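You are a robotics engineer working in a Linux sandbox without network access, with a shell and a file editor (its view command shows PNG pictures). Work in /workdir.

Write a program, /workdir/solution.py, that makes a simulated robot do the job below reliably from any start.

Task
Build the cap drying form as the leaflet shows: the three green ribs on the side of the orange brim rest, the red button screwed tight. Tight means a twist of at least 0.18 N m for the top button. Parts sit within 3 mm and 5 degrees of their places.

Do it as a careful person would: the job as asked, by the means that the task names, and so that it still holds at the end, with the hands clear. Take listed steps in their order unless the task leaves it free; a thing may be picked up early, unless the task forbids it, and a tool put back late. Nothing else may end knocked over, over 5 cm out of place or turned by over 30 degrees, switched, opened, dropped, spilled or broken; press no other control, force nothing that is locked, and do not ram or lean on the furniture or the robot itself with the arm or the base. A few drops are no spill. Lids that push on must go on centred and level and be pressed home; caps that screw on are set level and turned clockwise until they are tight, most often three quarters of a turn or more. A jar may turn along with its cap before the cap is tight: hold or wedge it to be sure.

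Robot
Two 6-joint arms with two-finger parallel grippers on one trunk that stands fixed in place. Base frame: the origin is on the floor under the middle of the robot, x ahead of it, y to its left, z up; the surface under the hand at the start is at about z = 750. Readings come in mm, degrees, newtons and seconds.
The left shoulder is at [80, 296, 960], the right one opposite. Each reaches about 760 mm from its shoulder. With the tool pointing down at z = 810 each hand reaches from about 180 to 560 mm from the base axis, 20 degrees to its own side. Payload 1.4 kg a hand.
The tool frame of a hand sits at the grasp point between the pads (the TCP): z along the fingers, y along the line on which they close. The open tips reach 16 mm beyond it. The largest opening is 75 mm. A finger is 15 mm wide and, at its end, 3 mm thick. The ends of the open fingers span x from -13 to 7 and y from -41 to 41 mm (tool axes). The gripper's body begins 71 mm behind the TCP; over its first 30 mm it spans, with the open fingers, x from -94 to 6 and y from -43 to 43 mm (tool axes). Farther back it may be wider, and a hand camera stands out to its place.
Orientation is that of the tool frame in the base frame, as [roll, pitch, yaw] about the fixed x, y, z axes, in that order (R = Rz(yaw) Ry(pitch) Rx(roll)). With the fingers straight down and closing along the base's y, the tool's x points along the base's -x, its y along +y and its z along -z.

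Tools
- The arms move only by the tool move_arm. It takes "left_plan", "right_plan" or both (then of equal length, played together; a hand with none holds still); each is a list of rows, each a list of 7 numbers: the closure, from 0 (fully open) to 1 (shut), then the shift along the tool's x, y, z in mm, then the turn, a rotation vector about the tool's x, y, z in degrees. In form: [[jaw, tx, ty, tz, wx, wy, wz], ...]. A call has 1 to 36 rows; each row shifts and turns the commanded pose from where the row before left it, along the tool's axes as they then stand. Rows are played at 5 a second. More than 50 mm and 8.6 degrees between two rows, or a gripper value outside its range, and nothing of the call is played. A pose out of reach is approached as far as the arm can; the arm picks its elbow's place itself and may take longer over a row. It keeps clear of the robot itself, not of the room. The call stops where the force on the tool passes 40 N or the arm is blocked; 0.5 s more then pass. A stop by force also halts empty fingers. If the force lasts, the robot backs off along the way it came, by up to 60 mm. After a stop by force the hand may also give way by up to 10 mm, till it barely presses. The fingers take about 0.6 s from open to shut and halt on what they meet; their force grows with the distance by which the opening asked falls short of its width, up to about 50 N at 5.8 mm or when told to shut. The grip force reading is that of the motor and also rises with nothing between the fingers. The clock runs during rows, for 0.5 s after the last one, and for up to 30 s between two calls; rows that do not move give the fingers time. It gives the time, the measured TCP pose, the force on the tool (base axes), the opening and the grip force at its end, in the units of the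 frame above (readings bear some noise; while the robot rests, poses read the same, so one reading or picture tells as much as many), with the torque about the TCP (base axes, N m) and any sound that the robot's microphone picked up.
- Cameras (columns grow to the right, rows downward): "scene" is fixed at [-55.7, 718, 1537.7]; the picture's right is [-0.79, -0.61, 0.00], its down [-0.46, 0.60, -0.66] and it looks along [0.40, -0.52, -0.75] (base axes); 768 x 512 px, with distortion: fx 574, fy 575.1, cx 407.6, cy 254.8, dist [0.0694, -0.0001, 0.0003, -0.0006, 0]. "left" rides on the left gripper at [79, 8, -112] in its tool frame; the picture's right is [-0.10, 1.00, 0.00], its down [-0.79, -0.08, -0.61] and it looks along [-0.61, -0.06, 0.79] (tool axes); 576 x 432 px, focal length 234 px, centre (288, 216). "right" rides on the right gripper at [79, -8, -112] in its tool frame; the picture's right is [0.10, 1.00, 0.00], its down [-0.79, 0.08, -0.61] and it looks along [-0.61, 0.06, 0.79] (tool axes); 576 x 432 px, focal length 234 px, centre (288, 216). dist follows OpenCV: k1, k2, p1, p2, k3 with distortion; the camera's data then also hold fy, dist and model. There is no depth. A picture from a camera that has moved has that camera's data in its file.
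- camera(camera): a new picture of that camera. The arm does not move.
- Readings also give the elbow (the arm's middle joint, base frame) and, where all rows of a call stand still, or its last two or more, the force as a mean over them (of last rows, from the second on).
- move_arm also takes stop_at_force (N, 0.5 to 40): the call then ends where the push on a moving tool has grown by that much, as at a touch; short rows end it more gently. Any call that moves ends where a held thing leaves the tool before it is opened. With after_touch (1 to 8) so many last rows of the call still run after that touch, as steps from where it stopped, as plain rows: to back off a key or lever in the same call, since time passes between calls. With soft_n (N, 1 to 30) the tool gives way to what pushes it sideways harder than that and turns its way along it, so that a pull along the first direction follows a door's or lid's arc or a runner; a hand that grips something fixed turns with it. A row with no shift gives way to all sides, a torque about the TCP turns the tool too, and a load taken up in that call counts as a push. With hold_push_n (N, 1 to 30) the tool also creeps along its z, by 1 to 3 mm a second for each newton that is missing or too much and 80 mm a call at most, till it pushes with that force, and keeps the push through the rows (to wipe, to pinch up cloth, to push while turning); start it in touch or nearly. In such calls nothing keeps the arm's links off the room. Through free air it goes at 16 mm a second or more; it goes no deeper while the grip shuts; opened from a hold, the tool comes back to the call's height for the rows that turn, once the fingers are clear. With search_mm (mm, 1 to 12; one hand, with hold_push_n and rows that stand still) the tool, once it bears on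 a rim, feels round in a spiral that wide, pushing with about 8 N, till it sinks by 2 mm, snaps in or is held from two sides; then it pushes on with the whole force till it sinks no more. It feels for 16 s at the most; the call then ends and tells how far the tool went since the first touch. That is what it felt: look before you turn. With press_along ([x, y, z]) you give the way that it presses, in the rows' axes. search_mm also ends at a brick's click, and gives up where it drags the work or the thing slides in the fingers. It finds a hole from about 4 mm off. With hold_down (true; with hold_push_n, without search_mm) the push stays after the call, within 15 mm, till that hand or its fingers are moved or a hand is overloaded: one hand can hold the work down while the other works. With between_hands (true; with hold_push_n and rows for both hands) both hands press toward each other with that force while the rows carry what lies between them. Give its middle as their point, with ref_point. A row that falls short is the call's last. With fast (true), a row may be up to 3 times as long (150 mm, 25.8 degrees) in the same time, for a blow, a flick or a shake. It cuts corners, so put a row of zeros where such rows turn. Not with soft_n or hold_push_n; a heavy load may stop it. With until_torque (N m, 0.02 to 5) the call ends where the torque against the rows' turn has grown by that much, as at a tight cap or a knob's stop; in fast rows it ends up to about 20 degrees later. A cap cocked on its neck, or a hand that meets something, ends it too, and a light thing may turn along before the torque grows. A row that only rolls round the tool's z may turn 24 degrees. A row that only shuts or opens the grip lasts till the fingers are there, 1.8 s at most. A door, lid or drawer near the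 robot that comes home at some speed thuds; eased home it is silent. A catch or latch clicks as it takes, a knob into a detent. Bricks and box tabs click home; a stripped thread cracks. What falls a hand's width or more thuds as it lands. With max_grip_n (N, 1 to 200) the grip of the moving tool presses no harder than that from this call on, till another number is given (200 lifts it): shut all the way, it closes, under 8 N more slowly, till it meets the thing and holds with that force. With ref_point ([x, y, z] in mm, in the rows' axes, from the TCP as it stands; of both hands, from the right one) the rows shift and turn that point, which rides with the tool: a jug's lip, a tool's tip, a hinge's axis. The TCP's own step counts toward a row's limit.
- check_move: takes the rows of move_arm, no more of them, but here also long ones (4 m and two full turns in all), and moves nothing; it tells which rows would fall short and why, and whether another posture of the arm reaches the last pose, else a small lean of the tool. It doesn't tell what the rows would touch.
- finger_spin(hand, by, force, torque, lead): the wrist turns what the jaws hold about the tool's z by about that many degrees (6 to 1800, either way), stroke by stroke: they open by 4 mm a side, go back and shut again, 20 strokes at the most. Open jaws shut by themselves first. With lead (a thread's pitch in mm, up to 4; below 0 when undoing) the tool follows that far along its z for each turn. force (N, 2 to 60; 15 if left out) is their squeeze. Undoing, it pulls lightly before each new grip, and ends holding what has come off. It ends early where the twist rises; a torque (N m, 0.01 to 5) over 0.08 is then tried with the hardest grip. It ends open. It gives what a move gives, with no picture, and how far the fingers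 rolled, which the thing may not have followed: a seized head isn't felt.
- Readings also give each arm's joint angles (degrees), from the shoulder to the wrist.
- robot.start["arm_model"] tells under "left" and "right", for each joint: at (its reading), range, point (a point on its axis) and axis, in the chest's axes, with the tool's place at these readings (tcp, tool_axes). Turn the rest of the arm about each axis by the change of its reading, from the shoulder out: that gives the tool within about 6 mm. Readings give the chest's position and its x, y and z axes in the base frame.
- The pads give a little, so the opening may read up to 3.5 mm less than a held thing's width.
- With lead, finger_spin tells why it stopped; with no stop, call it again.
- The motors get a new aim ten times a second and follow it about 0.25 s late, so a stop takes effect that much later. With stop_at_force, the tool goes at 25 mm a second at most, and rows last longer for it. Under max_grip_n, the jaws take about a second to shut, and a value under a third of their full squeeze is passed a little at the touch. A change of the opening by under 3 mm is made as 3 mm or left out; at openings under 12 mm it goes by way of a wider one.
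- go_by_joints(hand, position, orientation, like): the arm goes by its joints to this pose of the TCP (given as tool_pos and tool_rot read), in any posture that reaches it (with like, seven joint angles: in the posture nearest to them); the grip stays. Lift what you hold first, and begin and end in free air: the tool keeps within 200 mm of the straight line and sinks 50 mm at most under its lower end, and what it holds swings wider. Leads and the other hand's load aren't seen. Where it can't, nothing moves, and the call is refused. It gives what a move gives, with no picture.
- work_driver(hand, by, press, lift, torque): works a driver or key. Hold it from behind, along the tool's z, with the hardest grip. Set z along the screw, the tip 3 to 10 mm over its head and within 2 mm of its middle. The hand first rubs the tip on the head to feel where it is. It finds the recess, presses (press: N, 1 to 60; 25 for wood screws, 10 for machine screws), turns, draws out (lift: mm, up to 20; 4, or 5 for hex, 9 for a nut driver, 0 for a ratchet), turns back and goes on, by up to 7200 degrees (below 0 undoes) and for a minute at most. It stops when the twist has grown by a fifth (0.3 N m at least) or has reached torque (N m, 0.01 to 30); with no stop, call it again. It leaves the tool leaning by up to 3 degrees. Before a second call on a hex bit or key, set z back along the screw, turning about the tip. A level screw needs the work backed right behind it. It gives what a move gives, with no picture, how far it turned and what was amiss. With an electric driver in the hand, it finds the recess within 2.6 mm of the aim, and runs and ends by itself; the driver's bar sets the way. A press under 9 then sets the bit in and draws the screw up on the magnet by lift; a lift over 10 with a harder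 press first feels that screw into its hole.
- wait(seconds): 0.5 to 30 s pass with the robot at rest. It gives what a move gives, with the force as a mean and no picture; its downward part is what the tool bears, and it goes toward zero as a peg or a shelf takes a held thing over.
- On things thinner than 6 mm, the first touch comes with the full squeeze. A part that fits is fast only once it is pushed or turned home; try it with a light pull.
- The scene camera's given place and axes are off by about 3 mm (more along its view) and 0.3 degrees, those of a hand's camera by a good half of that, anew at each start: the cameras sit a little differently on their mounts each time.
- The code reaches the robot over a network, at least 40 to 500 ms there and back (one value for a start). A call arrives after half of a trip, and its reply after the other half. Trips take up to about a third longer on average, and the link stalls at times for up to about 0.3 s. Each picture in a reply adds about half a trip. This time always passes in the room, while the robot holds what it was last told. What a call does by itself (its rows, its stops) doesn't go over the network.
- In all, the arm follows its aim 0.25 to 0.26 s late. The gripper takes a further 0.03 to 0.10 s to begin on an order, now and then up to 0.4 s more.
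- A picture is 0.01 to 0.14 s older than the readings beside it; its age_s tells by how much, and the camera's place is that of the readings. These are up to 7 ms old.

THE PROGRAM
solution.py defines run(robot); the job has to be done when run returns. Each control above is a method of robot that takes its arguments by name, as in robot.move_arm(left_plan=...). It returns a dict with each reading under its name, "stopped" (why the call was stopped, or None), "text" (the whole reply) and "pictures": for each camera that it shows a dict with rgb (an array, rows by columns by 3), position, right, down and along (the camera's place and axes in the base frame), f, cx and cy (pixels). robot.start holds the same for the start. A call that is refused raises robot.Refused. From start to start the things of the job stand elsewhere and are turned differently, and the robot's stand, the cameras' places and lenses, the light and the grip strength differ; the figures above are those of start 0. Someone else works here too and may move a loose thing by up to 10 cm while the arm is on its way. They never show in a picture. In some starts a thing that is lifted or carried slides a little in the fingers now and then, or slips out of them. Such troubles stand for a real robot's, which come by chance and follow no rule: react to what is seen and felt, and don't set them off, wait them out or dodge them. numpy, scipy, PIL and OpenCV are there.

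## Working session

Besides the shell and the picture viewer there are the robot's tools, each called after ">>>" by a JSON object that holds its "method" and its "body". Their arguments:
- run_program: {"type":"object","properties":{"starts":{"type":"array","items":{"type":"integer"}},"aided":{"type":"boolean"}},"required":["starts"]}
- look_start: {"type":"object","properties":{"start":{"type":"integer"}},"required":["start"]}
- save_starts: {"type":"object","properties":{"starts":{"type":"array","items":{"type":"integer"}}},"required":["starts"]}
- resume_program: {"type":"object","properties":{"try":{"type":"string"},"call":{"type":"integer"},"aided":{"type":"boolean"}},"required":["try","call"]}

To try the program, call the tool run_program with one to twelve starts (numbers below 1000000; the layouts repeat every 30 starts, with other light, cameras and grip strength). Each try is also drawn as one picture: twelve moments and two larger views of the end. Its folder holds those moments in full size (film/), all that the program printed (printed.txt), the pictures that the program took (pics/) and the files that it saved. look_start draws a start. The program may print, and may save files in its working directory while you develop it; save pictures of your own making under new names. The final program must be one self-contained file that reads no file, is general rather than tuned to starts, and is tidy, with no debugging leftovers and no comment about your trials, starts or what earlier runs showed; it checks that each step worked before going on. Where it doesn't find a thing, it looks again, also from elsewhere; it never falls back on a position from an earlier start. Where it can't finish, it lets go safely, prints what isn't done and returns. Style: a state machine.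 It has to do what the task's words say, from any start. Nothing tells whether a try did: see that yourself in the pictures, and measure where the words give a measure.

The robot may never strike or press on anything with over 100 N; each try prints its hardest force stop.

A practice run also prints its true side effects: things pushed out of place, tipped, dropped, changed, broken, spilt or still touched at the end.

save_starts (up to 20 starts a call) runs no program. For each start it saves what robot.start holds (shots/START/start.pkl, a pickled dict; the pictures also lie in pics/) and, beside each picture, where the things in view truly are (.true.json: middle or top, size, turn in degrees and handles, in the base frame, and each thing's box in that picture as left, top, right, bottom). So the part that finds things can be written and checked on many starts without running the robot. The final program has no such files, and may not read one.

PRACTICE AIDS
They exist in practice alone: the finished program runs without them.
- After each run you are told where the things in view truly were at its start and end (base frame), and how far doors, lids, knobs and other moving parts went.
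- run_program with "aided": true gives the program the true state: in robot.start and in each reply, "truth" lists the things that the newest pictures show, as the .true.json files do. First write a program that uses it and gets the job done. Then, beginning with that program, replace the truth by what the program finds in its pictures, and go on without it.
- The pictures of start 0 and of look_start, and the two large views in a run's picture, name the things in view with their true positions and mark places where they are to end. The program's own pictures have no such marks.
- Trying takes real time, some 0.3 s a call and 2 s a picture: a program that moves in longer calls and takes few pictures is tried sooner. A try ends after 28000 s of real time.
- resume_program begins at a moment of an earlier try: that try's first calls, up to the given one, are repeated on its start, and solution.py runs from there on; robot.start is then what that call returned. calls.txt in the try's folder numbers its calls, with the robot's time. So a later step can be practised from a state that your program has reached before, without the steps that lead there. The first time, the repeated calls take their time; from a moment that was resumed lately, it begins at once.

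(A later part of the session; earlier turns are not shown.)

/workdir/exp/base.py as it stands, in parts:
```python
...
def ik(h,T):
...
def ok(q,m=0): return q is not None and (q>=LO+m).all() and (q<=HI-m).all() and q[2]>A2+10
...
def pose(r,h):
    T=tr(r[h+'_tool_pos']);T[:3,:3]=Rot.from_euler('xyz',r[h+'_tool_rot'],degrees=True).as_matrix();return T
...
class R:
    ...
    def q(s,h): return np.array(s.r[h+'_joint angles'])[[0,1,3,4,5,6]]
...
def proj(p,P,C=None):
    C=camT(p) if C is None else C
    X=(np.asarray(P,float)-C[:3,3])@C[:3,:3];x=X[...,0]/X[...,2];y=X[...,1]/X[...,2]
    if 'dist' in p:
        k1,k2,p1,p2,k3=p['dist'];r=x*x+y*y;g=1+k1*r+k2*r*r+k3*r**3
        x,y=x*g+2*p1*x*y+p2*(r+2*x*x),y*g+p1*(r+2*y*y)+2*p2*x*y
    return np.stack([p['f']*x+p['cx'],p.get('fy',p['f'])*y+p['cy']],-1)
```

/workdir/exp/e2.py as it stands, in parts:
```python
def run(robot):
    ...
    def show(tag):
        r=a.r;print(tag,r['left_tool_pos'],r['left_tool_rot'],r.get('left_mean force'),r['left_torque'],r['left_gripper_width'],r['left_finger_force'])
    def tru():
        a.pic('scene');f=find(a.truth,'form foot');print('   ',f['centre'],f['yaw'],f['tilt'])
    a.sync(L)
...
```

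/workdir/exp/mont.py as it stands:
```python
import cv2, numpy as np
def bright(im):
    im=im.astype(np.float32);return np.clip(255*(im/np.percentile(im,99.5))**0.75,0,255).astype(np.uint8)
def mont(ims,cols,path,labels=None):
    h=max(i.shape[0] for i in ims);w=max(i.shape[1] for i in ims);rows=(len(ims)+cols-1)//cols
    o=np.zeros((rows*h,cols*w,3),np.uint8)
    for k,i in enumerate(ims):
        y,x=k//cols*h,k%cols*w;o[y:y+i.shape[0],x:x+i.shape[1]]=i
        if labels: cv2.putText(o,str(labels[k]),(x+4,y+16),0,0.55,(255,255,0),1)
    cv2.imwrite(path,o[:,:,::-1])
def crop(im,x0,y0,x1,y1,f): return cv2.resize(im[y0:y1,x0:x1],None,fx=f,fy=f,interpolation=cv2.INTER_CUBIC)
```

```bash
cd /workdir; python3 - <<'E'
import sys;sys.path.insert(0,'/workdir/exp')
from base import *;from mont import *
for s in (1,4):
    d=pickle.load(open(f'/workdir/runs/008_start{s}/log.pkl','rb'))
    L=d['log'];n=L.index(None)
    for i,(h,c,r) in enumerate(L[:n]):
        if s==4 and 2<i<32 and i%3: continue
        print(i,ik(h,pose(r,h))-ik(h,c),pose(r,h)[:3,3]-c[:3,3],r.get('left_mean force') or r['left_force'])
    if s==1: print([(p['tag'],p['cam'][0],[t['centre'][:2] for t in p['truth'] if t['name']=='form foot']) for p in d['pics'] if p['cam']!='right'])
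d=pickle.load(open(f'/workdir/runs/008_start1/log.pkl','rb'))
P=[p for p in d['pics'] if p['cam']=='left']
mont([bright(crop(p['pic']['rgb'],118,20,458,330,1.2))[::-1,::-1] for p in P[:12]],4,'/workdir/v/a.png',[p['tag'] for p in P])
E
```

```text
0 [ 0.13  0.17 -0.4   0.71  0.17 -0.01] [-1.4 -0.3  0.5] [1.4, -0.5, 0.5]
1 [ 0.22 -0.94  0.96  0.62 -0.65 -0.52] [-5.6 -5.  -0.4] [-1.6, -0.7, 0.1]
2 [0.32 0.51 0.75 0.54 0.35 0.17] [-4.23 -3.02 -9.02] [1.4, 0.3, 0.6]
3 [ 0.    0.26  0.51  0.17  0.11 -0.05] [-2.67 -0.61 -5.21] [-0.5, 0.7, 0.1]
4 [ 0.03  0.07  0.19  0.02  0.12 -0.08] [-0.86 -0.1  -1.64] [-1.5, -0.8, -1.2]
5 [-0.24 -0.21 -0.01 -0.24 -0.3  -0.43] [0.49 1.41 1.89] [1.3, 0.3, 0.9]
6 [-0.29 -0.43 -0.21 -0.3  -0.29 -0.2 ] [1.39 1.92 4.59] [-0.7, -0.7, 0.3]
7 [-0.31 -0.65 -0.21 -0.43 -0.44 -0.36] [1.93 1.92 6.25] [-0.9, -0.6, 0.0]
8 [-0.36 -0.81 -0.07 -0.47 -0.47 -0.22] [1.51 1.92 6.47] [-0.4, 1.1, 0.1]
9 [-0.24 -0.85  0.01 -0.67 -0.49 -0.35] [2.24 1.31 6.55] [-0.7, 1.3, 0.4]
10 [-0.14 -0.91  0.14 -0.73 -0.25 -0.08] [2.  1.  6.1] [-1.4, -0.1, 0.1]
11 [-0.32 -0.85  0.22 -0.51 -0.55 -0.04] [0.81 0.88 4.91] [-2.0, -0.2, -1.1]
12 [-0.37 -0.95  0.11 -0.65 -0.68 -0.3 ] [1.85 1.36 6.38] [0.6, 0.1, 0.4]
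13 [-0.34 -0.85  0.04 -0.55 -0.61 -0.24] [1.84 1.32 5.9 ] [0.4, 0.2, -0.7]
14 [-0.21 -0.77 -0.11 -0.35 -0.34  0.  ] [1.86 0.98 5.89] [-1.3, -0.6, 0.9]
15 [-0.22 -0.81 -0.17 -0.6  -0.61 -0.31] [3.33 0.93 6.74] [-0.6, 0.4, 0.4]
16 [-0.13 -0.93  0.19 -0.59 -0.58 -0.1 ] [ 1.93 -0.23  5.45] [-1.9, -0.1, 0.1]
17 [ 0.06 -0.51  0.43 -0.21 -0.15  0.09] [-0.77 -1.17  1.04] [-0.7, 0.5, 0.2]
18 [ 0.04 -0.2   0.48  0.19  0.01  0.37] [-2.74 -1.42 -1.61] [-0.3, 0.1, -0.9]
19 [0.21 0.05 0.63 0.44 0.04 0.19] [-4.16 -2.78 -4.4 ] [-1.2, -1.0, -1.3]
20 [0.24 0.25 0.51 0.51 0.22 0.35] [-3.95 -2.54 -5.12] [-0.3, -0.7, -0.5]
21 [0.15 0.52 0.39 0.43 0.09 0.13] [-3.19 -1.92 -6.09] [-1.5, -0.9, -1.1]
22 [0.13 0.81 0.58 0.61 0.25 0.41] [-4.8 -2.1 -9.3] [0.1, -1.0, -1.1]
23 [0.29 0.9  0.64 0.6  0.49 0.34] [ -4.86  -2.49 -10.35] [-0.2, -0.3, -1.2]
24 [0.32 0.84 0.5  0.66 0.54 0.16] [-4.39 -2.28 -9.33] [0.8, 0.1, -0.4]
25 [0.33 1.   0.18 0.88 0.58 0.48] [-3.67 -2.28 -8.95] [-1.5, -0.3, -1.4]
26 [0.47 0.71 0.38 0.73 0.61 0.49] [-3.61 -3.18 -8.11] [-0.3, -0.5, -1.7]
27 [0.23 0.61 0.72 0.69 0.22 0.26] [-5.01 -2.99 -9.41] [0.4, 0.3, -0.9]
28 [0.4  0.76 0.65 0.75 0.39 0.47] [ -4.56  -3.8  -10.24] [-0.4, -0.3, -0.1]
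29 [0.35 0.74 0.76 0.52 0.45 0.26] [ -4.27  -3.01 -10.51] [0.2, -0.6, -0.6]
30 [0.42 0.91 0.63 0.64 0.7  0.47] [ -4.03  -2.82 -11.12] [-0.5, -1.1, -1.6]
31 [0.39 0.86 0.63 0.58 0.68 0.45] [ -3.93  -2.62 -10.72] [0.02, -0.36, -0.87]
32 [-0.07  0.02 -0.06  0.25  0.09 -0.03] [-0.91  0.51 -0.11] [0.6, 0.2, -0.1]
33 [ 0.14 -0.02  0.14  0.09  0.4   0.16] [-0.96 -0.26 -0.81] [-2.1, -0.5, -1.1]
34 [ 0.07 -0.07  0.1   0.18 -0.02 -0.06] [-0.94 -0.88 -0.4 ] [0.8, -0.2, 0.1]
35 [-0.06  0.1  -0.09  0.27 -0.08  0.  ] [-0.7  -0.05 -0.49] [0.5, -0.4, 0.1]
36 [-0.08  0.02  0.17  0.01 -0.12  0.05] [-0.82 -0.05 -1.14] [0.6, 0.5, -0.4]
37 [ 0.03 -0.05  0.04  0.11  0.26 -0.08] [-0.78  0.41 -0.04] [1.4, 0.5, -0.2]
38 [-0.13 -0.13 -0.03  0.4   0.15  0.03] [-1.78  0.73  0.44] [-0.6, -0.6, -0.5]
39 [-0.05 -0.03  0.11  0.12  0.    0.07] [-1.06 -0.04 -0.62] [0.5, 0.2, -0.6]
40 [ 0.01  0.02  0.45 -0.31  0.13  0.02] [-0.91  0.01 -2.28] [-1.7, 0.7, -1.3]
41 [0.04 0.4  0.06 0.01 0.01 0.03] [-0.24 -0.39 -2.93] [-0.5, 0.4, -0.7]
42 [-0.02  0.19 -0.01  0.07  0.08 -0.  ] [-0.34  0.29 -1.26] [-0.2, 0.1, 0.6]
43 [-0.09  0.24  0.13 -0.14  0.03 -0.08] [-0.27  0.72 -2.07] [-0.5, -0.5, -0.1]
44 [-0.03  0.2  -0.02  0.1  -0.12 -0.06] [-0.27 -0.22 -1.27] [1.0, 0.2, -0.7]
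45 [-0.01  0.08  0.29 -0.23 -0.1  -0.08] [-0.36 -0.27 -1.85] [-0.6, -0.3, -0.8]
46 [0.17 0.15 0.23 0.07 0.25 0.19] [-1.12 -0.97 -2.34] [0.4, 0.1, -0.5]
47 [-0.03 -0.01  0.17  0.14 -0.04 -0.08] [-1.31 -0.27 -1.09] [0.1, -0.6, -0.4]
[('ribgrip', 's', [[480.0, 56.0]]), ('ribup', 's', [[480.0, 56.0]]), ('rib', 'l', [[480.0, 56.0]]), ('rib', 'l', [[480.0, 56.0]]), ('rib', 'l', [[480.0, 56.0]]), ('rib', 'l', [[480.0, 56.0]]), ('gripper', 'l', [[480.0, 56.0]]), ('gripper', 'l', [[480.0, 56.0]]), ('gripper', 'l', [[480.0, 56.0]]), ('long sleeve', 'l', [[480.0, 56.0]]), ('long sleeve', 'l', [[480.0, 56.0]]), ('short collar', 'l', [[480.0, 56.0]]), ('short collar', 'l', [[480.0, 56.0]]), ('top button', 'l', [[480.0, 56.0]]), ('top button', 'l', [[559.0, 61.0]])]
0 [ 0.48  0.25 -0.45  0.85  0.46  0.46] [-1.6 -1.5  0.2] [1.7, -0.2, 1.0]
1 [ 0.48 -1.17  1.2   0.58 -0.27 -0.38] [-6.3 -6.  -0.3] [-2.5, -1.8, -1.5]
2 [0.52 0.71 0.71 0.95 0.76 0.38] [ -5.43  -3.82 -10.82] [-2.0, -1.6, -1.3]
3 [0.18 0.35 0.49 0.49 0.35 0.24] [-3.47 -1.71 -6.21] [1.3, 0.5, 0.0]
6 [-0.36 -0.24  0.08 -0.26 -0.29 -0.28] [-0.01  2.02  1.59] [-2.4, -1.6, -0.5]
9 [-0.34 -0.34 -0.33 -0.54 -0.31 -0.28] [2.94 2.71 5.05] [-1.0, 0.6, -0.1]
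12 [-0.24 -0.64 -0.47 -0.31 -0.26 -0.28] [2.95 2.06 7.18] [-0.2, 0.4, 0.1]
15 [-0.32 -0.82 -0.14 -0.52 -0.41 -0.32] [2.53 2.03 6.54] [-0.6, 0.3, 0.2]
18 [-0.12 -0.19  0.44  0.01 -0.11  0.15] [-2.14 -0.32 -1.31] [0.1, 0.0, 0.3]
21 [0.2  0.53 0.8  0.29 0.51 0.53] [-4.69 -1.82 -8.29] [0.5, -0.7, -0.2]
24 [0.24 0.89 0.63 0.68 0.56 0.34] [ -5.19  -2.08 -10.43] [-0.8, -1.5, -1.0]
27 [0.26 0.99 0.52 0.79 0.46 0.45] [ -4.61  -2.49 -10.91] [0.6, 0.3, -0.9]
30 [0.16 0.93 0.38 0.89 0.41 0.18] [ -4.33  -1.72 -10.12] [2.4, 1.0, 0.7]
32 [ 0.09  0.12 -0.05  0.13 -0.03 -0.07] [-0.11 -0.69 -0.71] [-0.2, -0.4, 1.6]
33 [ 0.02  0.24 -0.07  0.05  0.13  0.05] [ 0.04  0.24 -1.21] [-0.2, -0.1, -0.3]
34 [-0.06  0.21 -0.02  0.13 -0.08 -0.01] [-0.44  0.02 -1.4 ] [1.2, -0.4, 0.0]
35 [ 0.08 -0.13  0.25 -0.15  0.18 -0.05] [-0.5  -0.15 -0.39] [0.5, -0.1, 0.7]
36 [-0.02 -0.12  0.35  0.06  0.17  0.02] [-1.92  0.05 -1.34] [0.9, 0.8, 0.6]
37 [-0.06  0.05  0.2  -0.04 -0.03  0.1 ] [-0.78  0.01 -1.44] [1.8, 0.3, -0.2]
38 [-0.01 -0.19  0.37 -0.23  0.05  0.05] [-0.78 -0.07 -0.56] [-0.5, -0.8, 0.7]
39 [-0.05  0.06  0.14 -0.    0.05 -0.01] [-0.76  0.26 -1.22] [-0.4, -0.5, -0.8]
40 [-0.08  0.28  0.01  0.08 -0.01 -0.06] [-0.51  0.41 -1.98] [0.5, 0.9, -0.1]
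41 [ 0.12  0.05  0.25 -0.23  0.12  0.11] [-0.04 -0.59 -1.43] [-0.2, 1.0, -1.2]
42 [-0.11  0.12  0.03  0.11 -0.06 -0.08] [-0.74  0.39 -1.06] [-1.0, -1.2, 0.3]
43 [-0.09  0.11  0.09  0.02  0.03  0.09] [-0.67  0.42 -1.27] [-1.0, 0.0, -0.5]
44 [-0.02  0.37 -0.07  0.08 -0.12 -0.06] [ 0.03 -0.12 -2.07] [-0.3, 0.4, -1.0]
45 [ 0.    0.26 -0.06 -0.07 -0.04  0.02] [ 0.54  0.03 -1.25] [0.9, -0.3, -0.7]
46 [-0.07  0.17  0.02  0.17 -0.12 -0.11] [-0.82 -0.07 -1.44] [0.4, -0.3, -0.3]
47 [-0.15  0.33 -0.16  0.13 -0.2  -0.18] [-0.01  0.63 -1.39] [-0.2, -1.1, -1.1]
```

View /workdir/v/a.png

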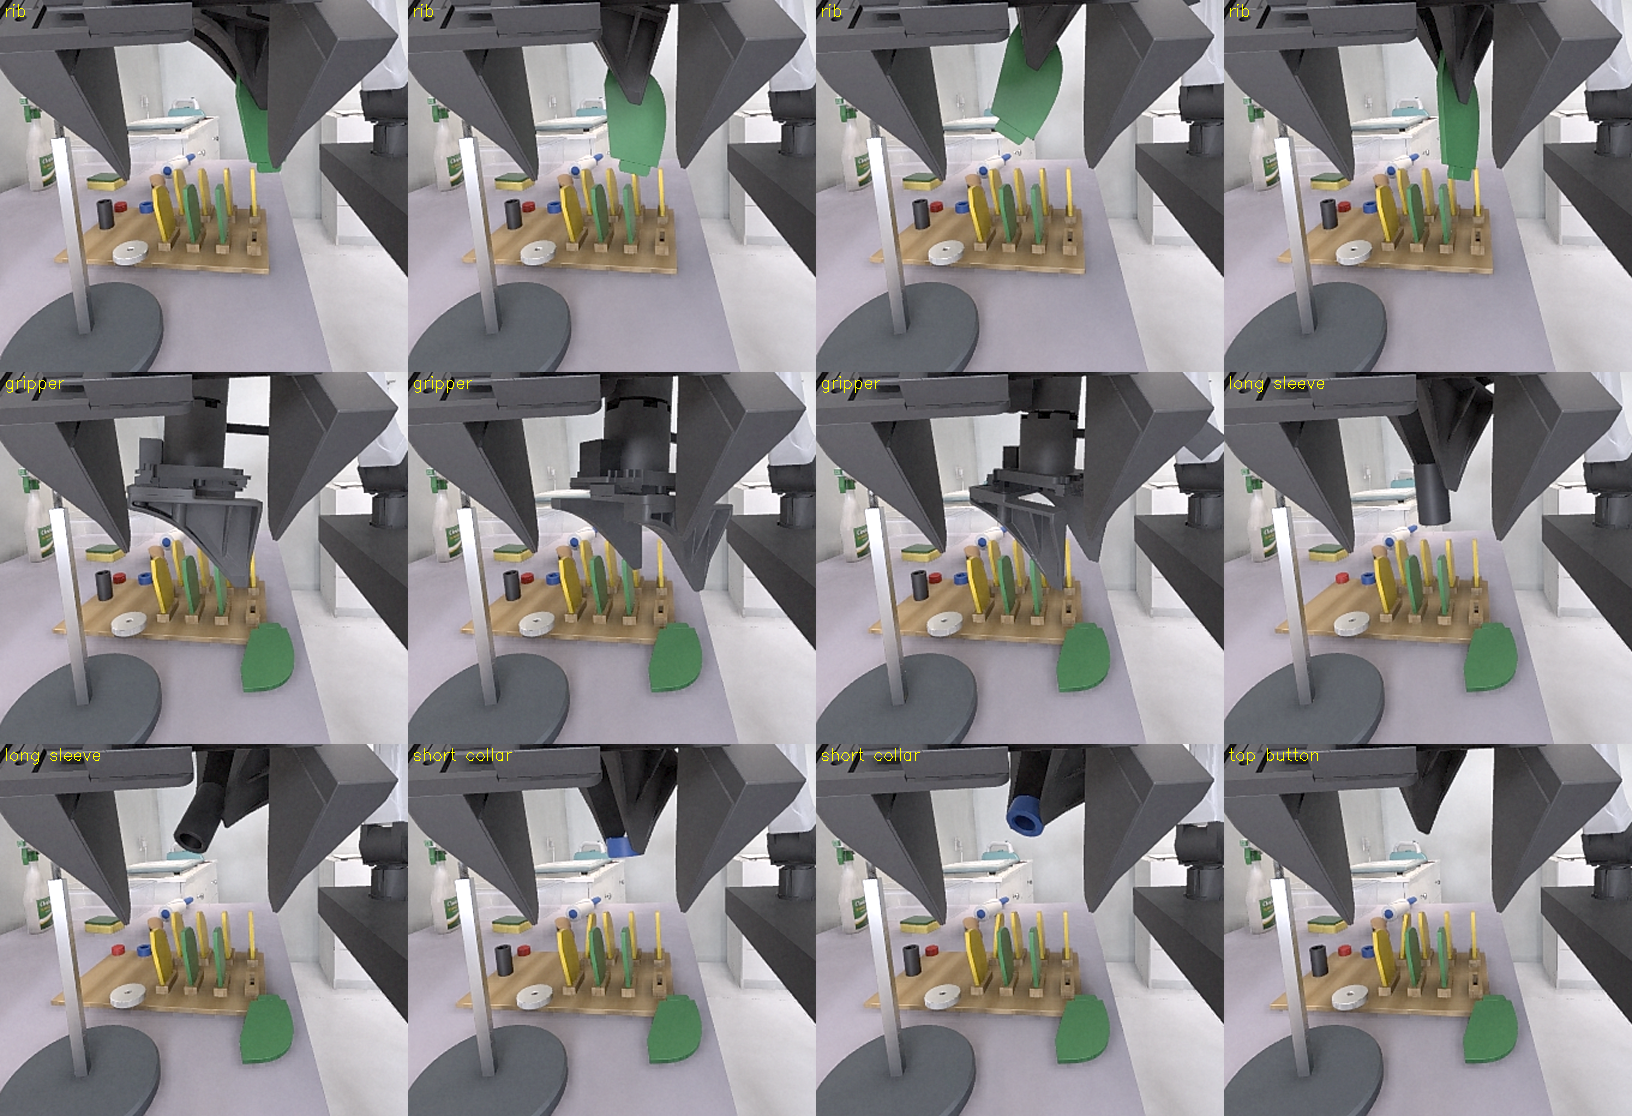

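```bash
cd /workdir; python3 - <<'E'
import sys;sys.path.insert(0,'/workdir/exp')
from base import *;from mont import *
d=pickle.load(open('/workdir/runs/005_start1/log.pkl','rb'));e=pickle.load(open('/workdir/runs/008_start1/log.pkl','rb'))
def g(d,c,t,i=0): return [p for p in d['pics'] if p['cam']==c and p['tag']==t][i]['pic']['rgb']
def z(im,x,y,w=100): return bright(crop(im,x-w//2,y-w//2,x+w//2,y+w//2,400/w))
ims=[z(g(d,'left','post2'),410,200,70),z(g(d,'left','plate'),410,108,110),z(g(d,'left','plate'),290,50,80),z(g(d,'left','post3'),330,75,150),
 z(g(d,'left','brim lip'),218,64,100),z(g(d,'left','brim lip'),380,160,130),z(g(d,'right','top button'),305,82,100),z(g(d,'right','top button'),282,160,60),
 z(g(e,'left','rib',1),268,232,100),z(g(e,'left','rib',2),280,258,110),z(g(d,'right','short collar'),385,85,170),z(g(d,'left','post2'),270,35,70)]
mont(ims,4,'/workdir/v/a.png')
import json
print({tuple(t['foot_top_z']) for s in range(30) for t in json.load(open(f'/workdir/shots/{s}/pics/000_scene.true.json'))['things'] if t['name']=='form foot'})
print([(s,t['name'],t['tilt'],t['centre']) for s in range(30) for t in json.load(open(f'/workdir/shots/{s}/pics/000_scene.true.json'))['things'] if t['tilt']])
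E
```

```text
{(750.0, 977.0)}
[(4, 'short collar', 29, [628.0, -113.0, 764.0]), (6, 'short collar', 25, [579.0, -97.0, 764.0])]
```

View /workdir/v/a.png

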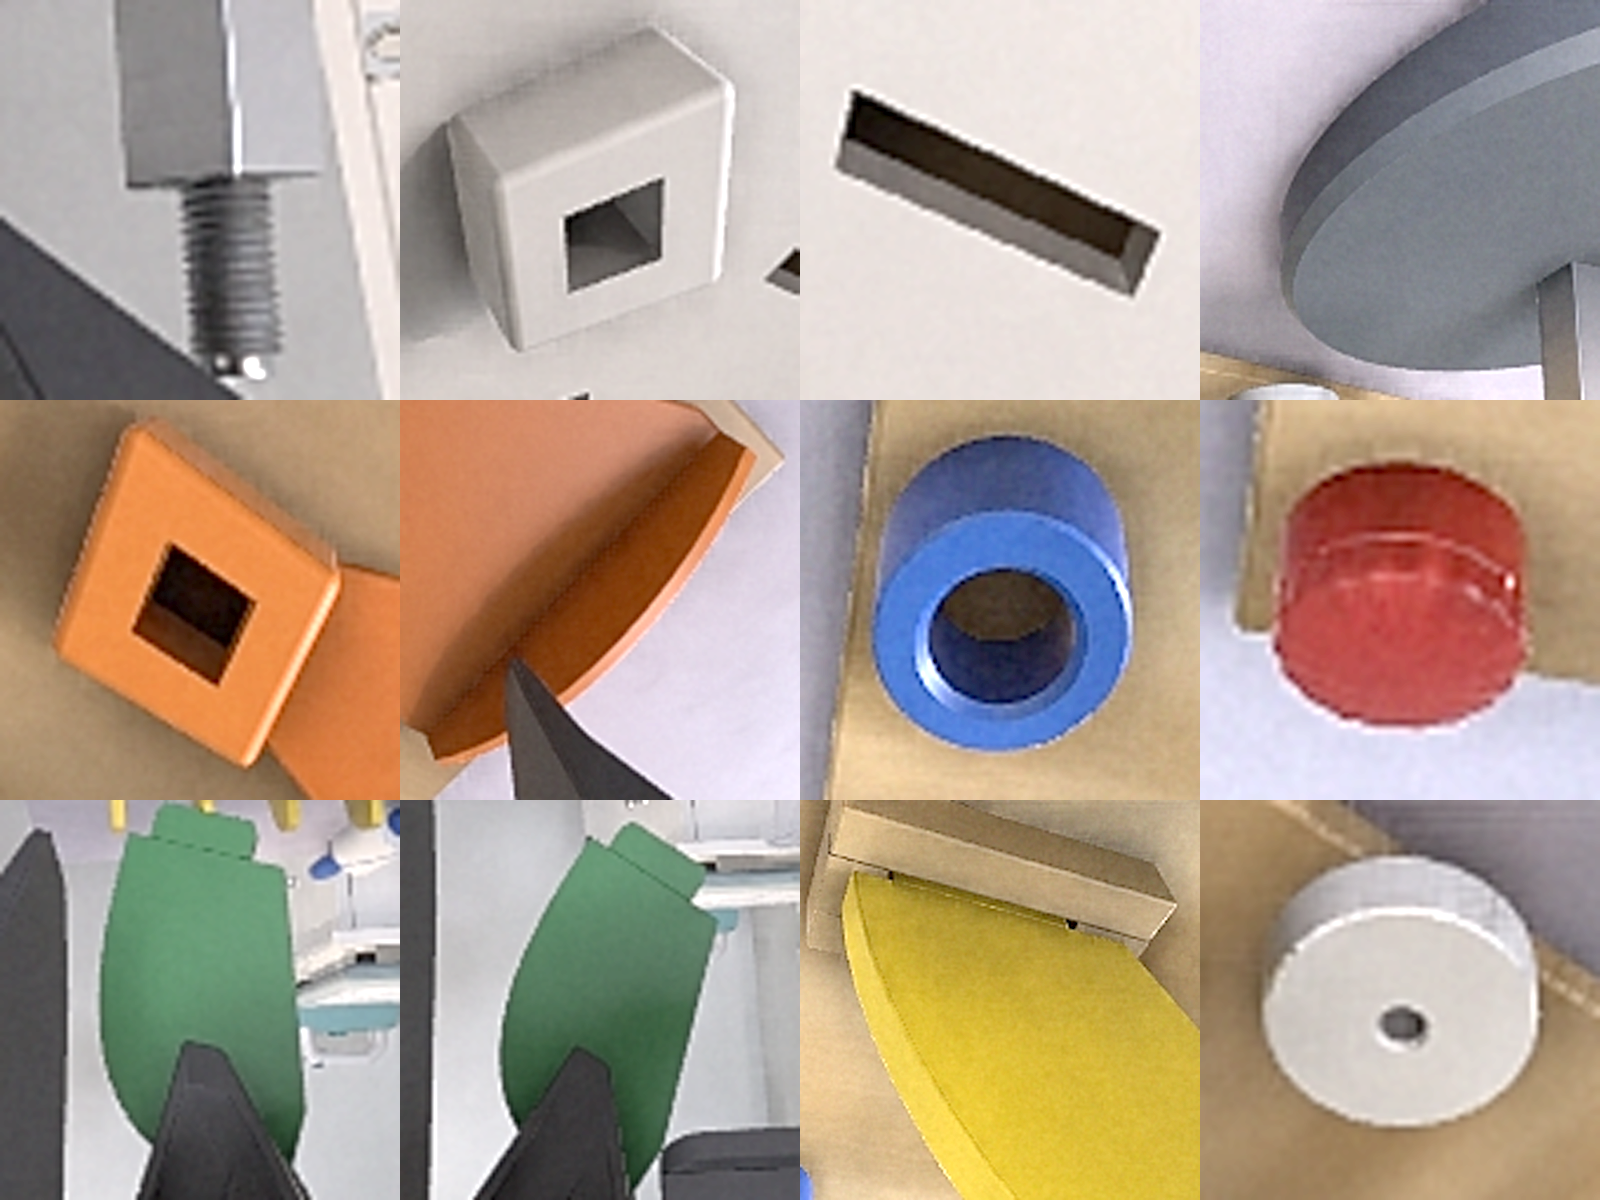

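```bash
cd /workdir; cat > src/10_math.py <<'E'
# ---------------------------------------------------------------- frames and kinematics

SIDE = {'left': 1, 'right': -1}
OTHER = {'left': 'right', 'right': 'left'}
JOINT_LO = np.array([-148., -88, 24, -88, 2, -118])
JOINT_HI = np.array([173., 118, 175, 88, 178, 118])
FLIP = np.diag([-1., 1, -1, 1])
FOREARM, FOREARM_BEND = np.hypot(245, 60), np.degrees(np.arctan2(60, 245))


def turn(i, j, deg):
    c, s = math.cos(math.radians(deg)), math.sin(math.radians(deg))
    T = np.eye(4)
    T[i, i], T[i, j], T[j, i], T[j, j] = c, -s, s, c
    return T


def rx(deg):
    return turn(1, 2, deg)


def ry(deg):
    return turn(2, 0, deg)


def rz(deg):
    return turn(0, 1, deg)


def tr(*p):
    T = np.eye(4)
    T[:3, 3] = p[0] if len(p) == 1 else p
    return T


def inv(T):
    out = np.eye(4)
    out[:3, :3] = T[:3, :3].T
    out[:3, 3] = -T[:3, :3].T @ T[:3, 3]
    return out


def apply(T, points):
    return np.asarray(points, float) @ T[:3, :3].T + T[:3, 3]


def to_vec(T):
    """A pose as shift (mm) and rotation vector (degrees)."""
    return np.r_[T[:3, 3], Rotation.from_matrix(T[:3, :3]).as_rotvec(degrees=True)]


def from_vec(v):
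    T = tr(v[:3])
    T[:3, :3] = cv2.Rodrigues(np.radians(np.asarray(v[3:], float)))[0]
    return T


def blend(A, B, share):
    T = A @ from_vec(np.r_[0, 0, 0, to_vec(inv(A) @ B)[3:] * share])
    T[:3, 3] = A[:3, 3] + share * (B[:3, 3] - A[:3, 3])
    return T


def wrap(deg, period=360):
    return (deg + period / 2) % period - period / 2


def heading(v):
    return math.degrees(math.atan2(v[1], v[0]))


def yaw(T):
    return heading(T[:3, 0])


def lean(T):
    return math.degrees(math.acos(min(1.0, T[2, 2])))


def unit(deg):
    return np.array([math.cos(math.radians(deg)), math.sin(math.radians(deg)), 0])


def tool(position, azimuth, tilt):
    """Tool pose with level jaws; the fingers point down, tilted forward towards the azimuth."""
    return tr(position) @ rz(azimuth) @ ry(-tilt) @ FLIP


def arm_base(hand):
    return np.array([60., 300 * SIDE[hand], 960])


def bearing(hand, point):
    return heading(np.asarray(point)[:2] - arm_base(hand)[:2])


def chain(hand, q):
    """Frames of the six joints (each turns about its JOINT_AXES axis) and of the tool."""
    s = SIDE[hand]
    frames = [tr(arm_base(hand)) @ rz(-s * q[0])]
    for link in (tr(20, 0, 0) @ ry(q[1]), tr(0, 0, 264) @ ry(q[2] - 90), tr(245, 0, 60) @ ry(q[3] - 90),
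                 tr(0, 0, -74) @ rx(s * (q[4] - 90)), rz(s * q[5]), tr(-44, 0, -166.3) @ FLIP):
        frames.append(frames[-1] @ link)
    return frames


def joint_axes(hand, frames):
    s = SIDE[hand]
    return np.array([sign * F[:3, k] for F, k, sign in zip(frames, (2, 1, 1, 1, 0, 2), (-s, 1, 1, 1, s, s))])


def fk(hand, q):
    return chain(hand, q)[-1]


def ik(hand, T):
    """Joint angles (elbow up) for a tool pose, or None if the pose lies beyond the arm's length."""
    s = SIDE[hand]
    wrist = T[:3, 3] - 166.3 * T[:3, 2] - 44 * T[:3, 0] - arm_base(hand)
    azimuth = heading(wrist)
    M = rz(-azimuth) @ T @ FLIP
    pitch = math.atan2(M[0, 2], M[2, 2])
    r = math.hypot(wrist[0], wrist[1]) - 20 + 74 * math.sin(pitch)
    z = wrist[2] + 74 * math.cos(pitch)
    c = (r * r + z * z - 264 ** 2 - FOREARM ** 2) / (2 * 264 * FOREARM)
    if abs(c) > 1:
        return None
    bend = math.acos(c)
    shoulder = math.degrees(math.atan2(r, z) - math.atan2(FOREARM * math.sin(bend), 264 + FOREARM * c))
    elbow = math.degrees(bend) + FOREARM_BEND
    swing = math.degrees(math.asin(np.clip(-M[1, 2], -1, 1)))
    return np.array([-s * azimuth, shoulder, elbow, math.degrees(pitch) - shoulder - elbow + 180,
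                     90 + s * swing, s * math.degrees(math.atan2(M[1, 0], M[1, 1]))])


def joint_margin(q):
    return -99.0 if q is None else float(min((q - JOINT_LO).min(), (JOINT_HI - q).min()))


def read_pose(reply, hand):
    T = tr(reply[hand + '_tool_pos'])
    T[:3, :3] = Rotation.from_euler('xyz', reply[hand + '_tool_rot'], degrees=True).as_matrix()
    return T


E
cat > src/00_head.py <<'E'
"""Builds the cap drying form."""
import math

import cv2
import numpy as np
from scipy.spatial import ConvexHull
from scipy.spatial.transform import Rotation

E
cat > src/20_shapes.py <<'E'
# ---------------------------------------------------------------- shapes

def circle(r, n=40):
    a = np.arange(n) * 2 * np.pi / n
    return r * np.c_[np.cos(a), np.sin(a)]


def rectangle(x0, x1, y0, y1):
    return np.array([[x0, y0], [x1, y0], [x1, y1], [x0, y1]], float)


def square(side):
    return rectangle(-side / 2, side / 2, -side / 2, side / 2)


def at_height(outline, z):
    return np.c_[outline, np.full(len(outline), float(z))]


def box(x0, x1, y0, y1, z0, z1):
    return np.vstack([at_height(rectangle(x0, x1, y0, y1), z) for z in (z0, z1)])


def rod(r, z0, z1, n=16):
    return np.vstack([at_height(circle(r, n), z) for z in (z0, z1)])


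def normalised(v):
    return v / np.maximum(np.linalg.norm(v, axis=-1, keepdims=True), 1e-9)


class Solid:
    """A convex body, kept as its planes."""

    def __init__(self, corners):
        hull = ConvexHull(corners)
        self.corners = np.asarray(corners, float)[hull.vertices]
        self.planes = np.unique(np.round(hull.equations, 5), axis=0)
        self.centre = (self.corners.min(0) + self.corners.max(0)) / 2
        self.radius = np.linalg.norm(self.corners - self.centre, axis=1).max()

    def hides(self, eye, points, grow):
        """Which points are hidden from the eye by this body, grown by so many millimetres."""
        ray = points - eye
        t = np.clip(ray @ (self.centre - eye) / (ray * ray).sum(1), 0, 1)
        out = np.linalg.norm(eye + t[:, None] * ray - self.centre, axis=1) < self.radius + max(grow, 0)
        if out.any():
            start = self.planes[:, :3] @ eye + self.planes[:, 3] - grow
            rate = ray[out] @ self.planes[:, :3].T
            rate[np.abs(rate) < 1e-9] = 1e-9
            t = -start / rate
            out[out] = np.where(rate < 0, t, 0).max(1).clip(0) < np.where(rate > 0, t, 1).min(1).clip(None, 1)
        return out

    def distance(self, points):
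        """A lower bound of the points' distances from the body; negative inside it."""
        return (points @ self.planes[:, :3].T + self.planes[:, 3]).max(1)


class Shape:
    """What a thing looks like (points on its edges) and what room it takes (convex solids)."""

    def __init__(self):
        self.solids, self.rows = [], []

    def solid(self, corners):
        self.solids.append(Solid(corners))
        return self

    def loft(self, rings, paint, place=np.eye(4), hole=False, use=None, sides=True, creases=True, step=2.5):
        """Adds the edges of the surface through anticlockwise rings, listed from the bottom up."""
        rings = np.array([apply(place, ring) for ring in rings])
        ahead = np.roll(rings, -1, axis=1)
        walls = normalised(np.cross(ahead[:-1] - rings[:-1], rings[1:] - rings[:-1])) * (-1 if hole else 1)
        cap = np.tile(place[:3, 2], (1, rings.shape[1], 1))
        faces = np.concatenate([-cap, walls, cap])
        edges = [(rings[k], ahead[k], faces[k], faces[k + 1]) for k in (range(len(rings)) if use is None else use)]
        if sides:
            edges += [(rings[k], rings[k + 1], np.roll(walls[k], 1, axis=0), walls[k]) for k in range(len(walls))]
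        for a, b, first, second in (edge for group in edges for edge in zip(*group)):
            length = np.linalg.norm(b - a)
            n = int(length / step + 0.61) or 1
            sharp = creases and first @ second < 0.8
            for t in (np.arange(n) + 0.5) / n:
                self.rows.append(np.r_[a + t * (b - a), (b - a) / length, first, second, sharp, hole,
                                       PAINTS.index(paint), length / n])
        return self

    def prism(self, outline, z0, z1, paint, **options):
        return self.loft([at_height(outline, z0), at_height(outline, z1)], paint, **options)

    def lathe(self, profile, paint, n=40, **options):
        return self.loft([at_height(circle(r, n), z) for r, z in profile], paint, **options)

    def done(self):
        rows = np.array(self.rows).reshape(-1, 16)
        self.points, self.along, self.first, self.second = (rows[:, k:k + 3] for k in (0, 3, 6, 9))
        self.sharp, self.hole = rows[:, 12] > 0, rows[:, 13] > 0
        self.paint, self.length = rows[:, 14].astype(int), rows[:, 15]
        return self


E
cat > exp/geo.py <<'E'
PAINTS=['any','wood','slate','metal','black','orange','blue','white','green','yellow','red']
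G=dict(foot_r=75,foot_h=14,foot_c=3,sh=210,stud_r=4,
 sl_r=13.5,sl_hole=10,co_r=15.5,co_hole=10,co_h=16,sl_h=50,di_r=26,di_h=10,di_hole=5,bu_r=14,bu_h=18,bu_r2=11.5,bu_h2=14.5,
 pl_r=89,pl_t=12,s0=47,s1=78,sw=6.5,hub=27,pl_h=36,hole=13.2,
 bhub=27,bh=26,bt=5,bx0=14,bw0=12,bx1=133,bw1=56,bx2=139,lip0=18,lip1=34,
 r_in=14,r_top=92,r_k=62,r_b=39,r_out=85,r1=84,r2=80,r3=73,r4=62,r5=48,r6=32,tab0=47.5,tab1=77.5,tab_h=11,rib_t=6,
 bl=162.5,bw=100,hl=26,hw=8,hh=21,rowx=50,rowy=142.5,rmid=49.5,rz=20)
UPRIGHT=rx(90)
def make(G):
    g=type('g',(),G);S={}
    S['foot']=(Shape().lathe([(g.foot_r,0),(g.foot_r,g.foot_h-g.foot_c),(g.foot_r-g.foot_c,g.foot_h)],'slate',n=96,creases=False,step=5)
      .prism(square(12),g.foot_h,g.sh,'metal',use=[1],creases=False).lathe([(g.stud_r,g.sh),(g.stud_r,225)],'metal',n=24,use=[])
      .solid(rod(g.foot_r-1,0,g.foot_h,24)).solid(box(-6,6,-6,6,g.foot_h,g.sh)).solid(rod(4,g.sh,227,8)).done())
    for n,r,h,hole,paint in (('sleeve',g.sl_r,g.sl_h,g.sl_hole,'black'),('collar',g.co_r,g.co_h,g.co_hole,'blue'),('disc',g.di_r,g.di_h,g.di_hole,'white')):
        S[n]=Shape().lathe([(r,0),(r,h)],paint,creases=False).lathe([(hole,0),(hole,h)],paint,n=20,hole=True,sides=False,creases=False).solid(rod(r,0,h)).done()
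    S['button']=Shape().lathe([(g.bu_r,0),(g.bu_r,g.bu_h2),(g.bu_r2,g.bu_h)],'red',creases=False).solid(rod(g.bu_r-.5,0,g.bu_h-2)).done()
    s=Shape().lathe([(g.pl_r,0),(g.pl_r,g.pl_t)],'white',n=120,step=5,creases=False)
    for k in range(8): s.prism(rectangle(g.s0,g.s1,-g.sw/2,g.sw/2),0,g.pl_t,'white',place=rz(45*k),hole=True,sides=False,use=[1])
    s.prism(square(g.hub),g.pl_t,g.pl_h,'white',use=[1],creases=False).prism(square(g.hole),0,g.pl_h,'white',hole=True,sides=False,use=[1])
    S['plate']=s.solid(rod(g.pl_r,0,g.pl_t,32)).solid(box(-g.hub/2,g.hub/2,-g.hub/2,g.hub/2,g.pl_t,g.pl_h)).done()
    blade=np.array([[g.bx0,-g.bw0],[g.bx1,-g.bw1],[g.bx1,g.bw1],[g.bx0,g.bw0]])
    ys=np.linspace(1,-1,9);lip=np.vstack([[[-g.bw1,0],[g.bw1,0]],np.c_[g.bw1*ys,g.lip1-(g.lip1-g.lip0)*ys**2]]);LP=rz(90)@rx(90)
    s=Shape().prism(square(g.bhub),0,g.bh,'orange',creases=False).prism(square(g.hole),0,g.bh,'orange',hole=True,sides=False,use=[1]).prism(blade,0,g.bt,'orange',creases=False,step=4).prism(lip,g.bx1,g.bx2,'orange',place=LP,creases=False,step=4)
    S['brim']=s.solid(box(-g.bhub/2,g.bhub/2,-g.bhub/2,g.bhub/2,0,g.bh)).solid(np.vstack([at_height(blade,0),at_height(blade,g.bt)])).solid(apply(LP,np.vstack([at_height(lip,g.bx1),at_height(lip,g.bx2)]))).done()
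    from scipy.interpolate import CubicSpline
    ang=np.array([0,12,24,36,48,60,72]);
    ell=lambda a:np.c_[85*np.cos(np.radians(a)),93*np.sin(np.radians(a))]
    dr=CubicSpline(ang,[g.r_out-85,g.r1-84,g.r2-80,g.r3-73,g.r4-62,g.r5-48,g.r6-32]);a=np.arange(0,76,6.)
    arc=ell(a)+dr(a)[:,None]*np.c_[np.cos(np.radians(a)),np.sin(np.radians(a))]
    prof=np.vstack([arc,[[g.r_in,g.r_top],[g.r_in,g.r_k],[g.r_b,0]]]);tab=rectangle(g.tab0,g.tab1,-g.tab_h,0);t=g.rib_t/2
    for n in('green','yellow'):
        S[n]=(Shape().prism(prof,-t,t,n,place=UPRIGHT,creases=False).prism(tab,-t+.3,t-.3,n,place=UPRIGHT,creases=False)
          .solid(apply(UPRIGHT,np.vstack([at_height(prof,-t),at_height(prof,t)]))).solid(box(g.tab0,g.tab1,-t+.3,t-.3,-g.tab_h,2)).done())
    S['plate board']=Shape().prism(rectangle(-g.bw,g.bw,-g.bl,g.bl),0,8,'wood',creases=False,step=8).solid(box(-g.bw,g.bw,-g.bl,g.bl,0,8)).done()
    s=Shape().prism(rectangle(-g.bw,g.bw,-g.bl,g.bl),0,8,'wood',creases=False,step=8).solid(box(-g.bw,g.bw,-g.bl,g.bl,0,8))
    for i in range(8):
        x,y=(-g.rowx if i<4 else g.rowx)+12,-g.rowy+45*(i%4);s.solid(box(x-g.hl,x+g.hl,y-g.hw,y+g.hw,8,g.hh-1))
    S['rib board']=s.done()
    return S
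E
cat > exp/ov.py <<'E'
import sys;sys.path.insert(0,'/workdir/exp')
import pickle,json
from mont import *
for f in ('src/00_head.py','src/10_math.py','src/20_shapes.py','exp/geo.py'): exec(open('/workdir/'+f).read())
np.set_printoptions(precision=2,suppress=True,linewidth=200)
from base import camT,proj
E
python3 - <<'E'
exec(open('/workdir/exp/ov.py').read())
import time;t=time.time();S=make(G);print(time.time()-t,{k:len(s.points) for k,s in S.items()})
# colour statistics, white-balanced on the table
res={}
for s in range(30):
    d=pickle.load(open(f'/workdir/shots/{s}/start.pkl','rb'))
    for cam in ('scene',):
        p=d['pictures'][cam];tt=json.load(open(f'/workdir/shots/{s}/pics/000_{cam}.true.json'))['things'];im=cv2.blur(p['rgb'].astype(np.float32),(2,2))
        def col(P):
            uv=np.round(proj(p,np.array(P))).astype(int);ok=(uv[:,0]>=0)&(uv[:,0]<768)&(uv[:,1]>=0)&(uv[:,1]<512)
            return np.median(im[uv[ok,1],uv[ok,0]],0) if ok.any() else np.full(3,np.nan)
        f=[t for t in tt if t['name']=='form foot'][0]['centre'];a=np.arange(0,6.28,.1)
        tab=col(np.c_[f[0]+95*np.cos(a),f[1]+95*np.sin(a),750+0*a])
        def add(n,c):
            l=np.log((c+4)/(tab+4));res.setdefault(n,[]).append([l.mean(),l[0]-l[1],l[2]-l[1]])
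        res.setdefault('tab',[]).append(tab)
        add('slate',col(np.c_[f[0]+50*np.cos(a),f[1]+50*np.sin(a),764+0*a]))
        for t in tt:
            c=np.array(t['centre']);n=t['name']
            if n=='band plate': add('white',col(np.c_[c[0]+38*np.cos(a),c[1]+38*np.sin(a),770+0*a]));add('wood',col(np.c_[c[0]+100*np.cos(a),c[1]+100*np.sin(a),758+0*a]))
            elif n in('green rib','yellow rib','top button','long sleeve'): add(n,col([c+[0,0,5]]))
            elif n=='short collar': add(n,col(np.c_[c[0]+12*np.cos(a),c[1]+12*np.sin(a),772+0*a]))
            elif n=='brim rest': add(n,col([[c[0],c[1],763]]))
for n,v in res.items(): print(n,*np.nanpercentile(v,[15,50,85],axis=0))
E
```

```text
0.19429707527160645 {'foot': 1056, 'sleeve': 920, 'collar': 400, 'disc': 360, 'button': 440, 'plate': 960, 'brim': 514, 'green': 346, 'yellow': 346, 'plate board': 268, 'rib board': 268}
tab [73.28 72.17 78.51] [86.38 82.75 89.25] [100.04  94.42 101.49]
slate [-0.71 -0.11 -0.03] [-0.66 -0.09 -0.01] [-0.51 -0.07  0.  ]
long sleeve [-2.01 -0.05 -0.31] [-1.36  0.01 -0.07] [-0.94  0.12  0.01]
brim rest [-0.58  0.47 -1.07] [-0.43  0.61 -0.89] [-0.19  0.64 -0.39]
short collar [-0.98 -0.39 -0.05] [-0.77 -0.25  0.32] [-0.43 -0.04  0.43]
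white [-0.14 -0.03 -0.13] [ 0.37 -0.01 -0.11] [ 0.44  0.   -0.09]
wood [-0.79  0.03 -0.4 ] [-0.24  0.12 -0.31] [ 0.06  0.17 -0.06]
green rib [-1.38 -0.5  -0.61] [-0.97 -0.29 -0.49] [-0.61 -0.11 -0.32]
yellow rib [-1.07  0.04 -1.36] [-0.77  0.13 -0.97] [-0.33  0.17 -0.41]
top button [-1.    0.34 -0.28] [-0.9   0.98 -0.14] [-0.61  1.09 -0.09]
```

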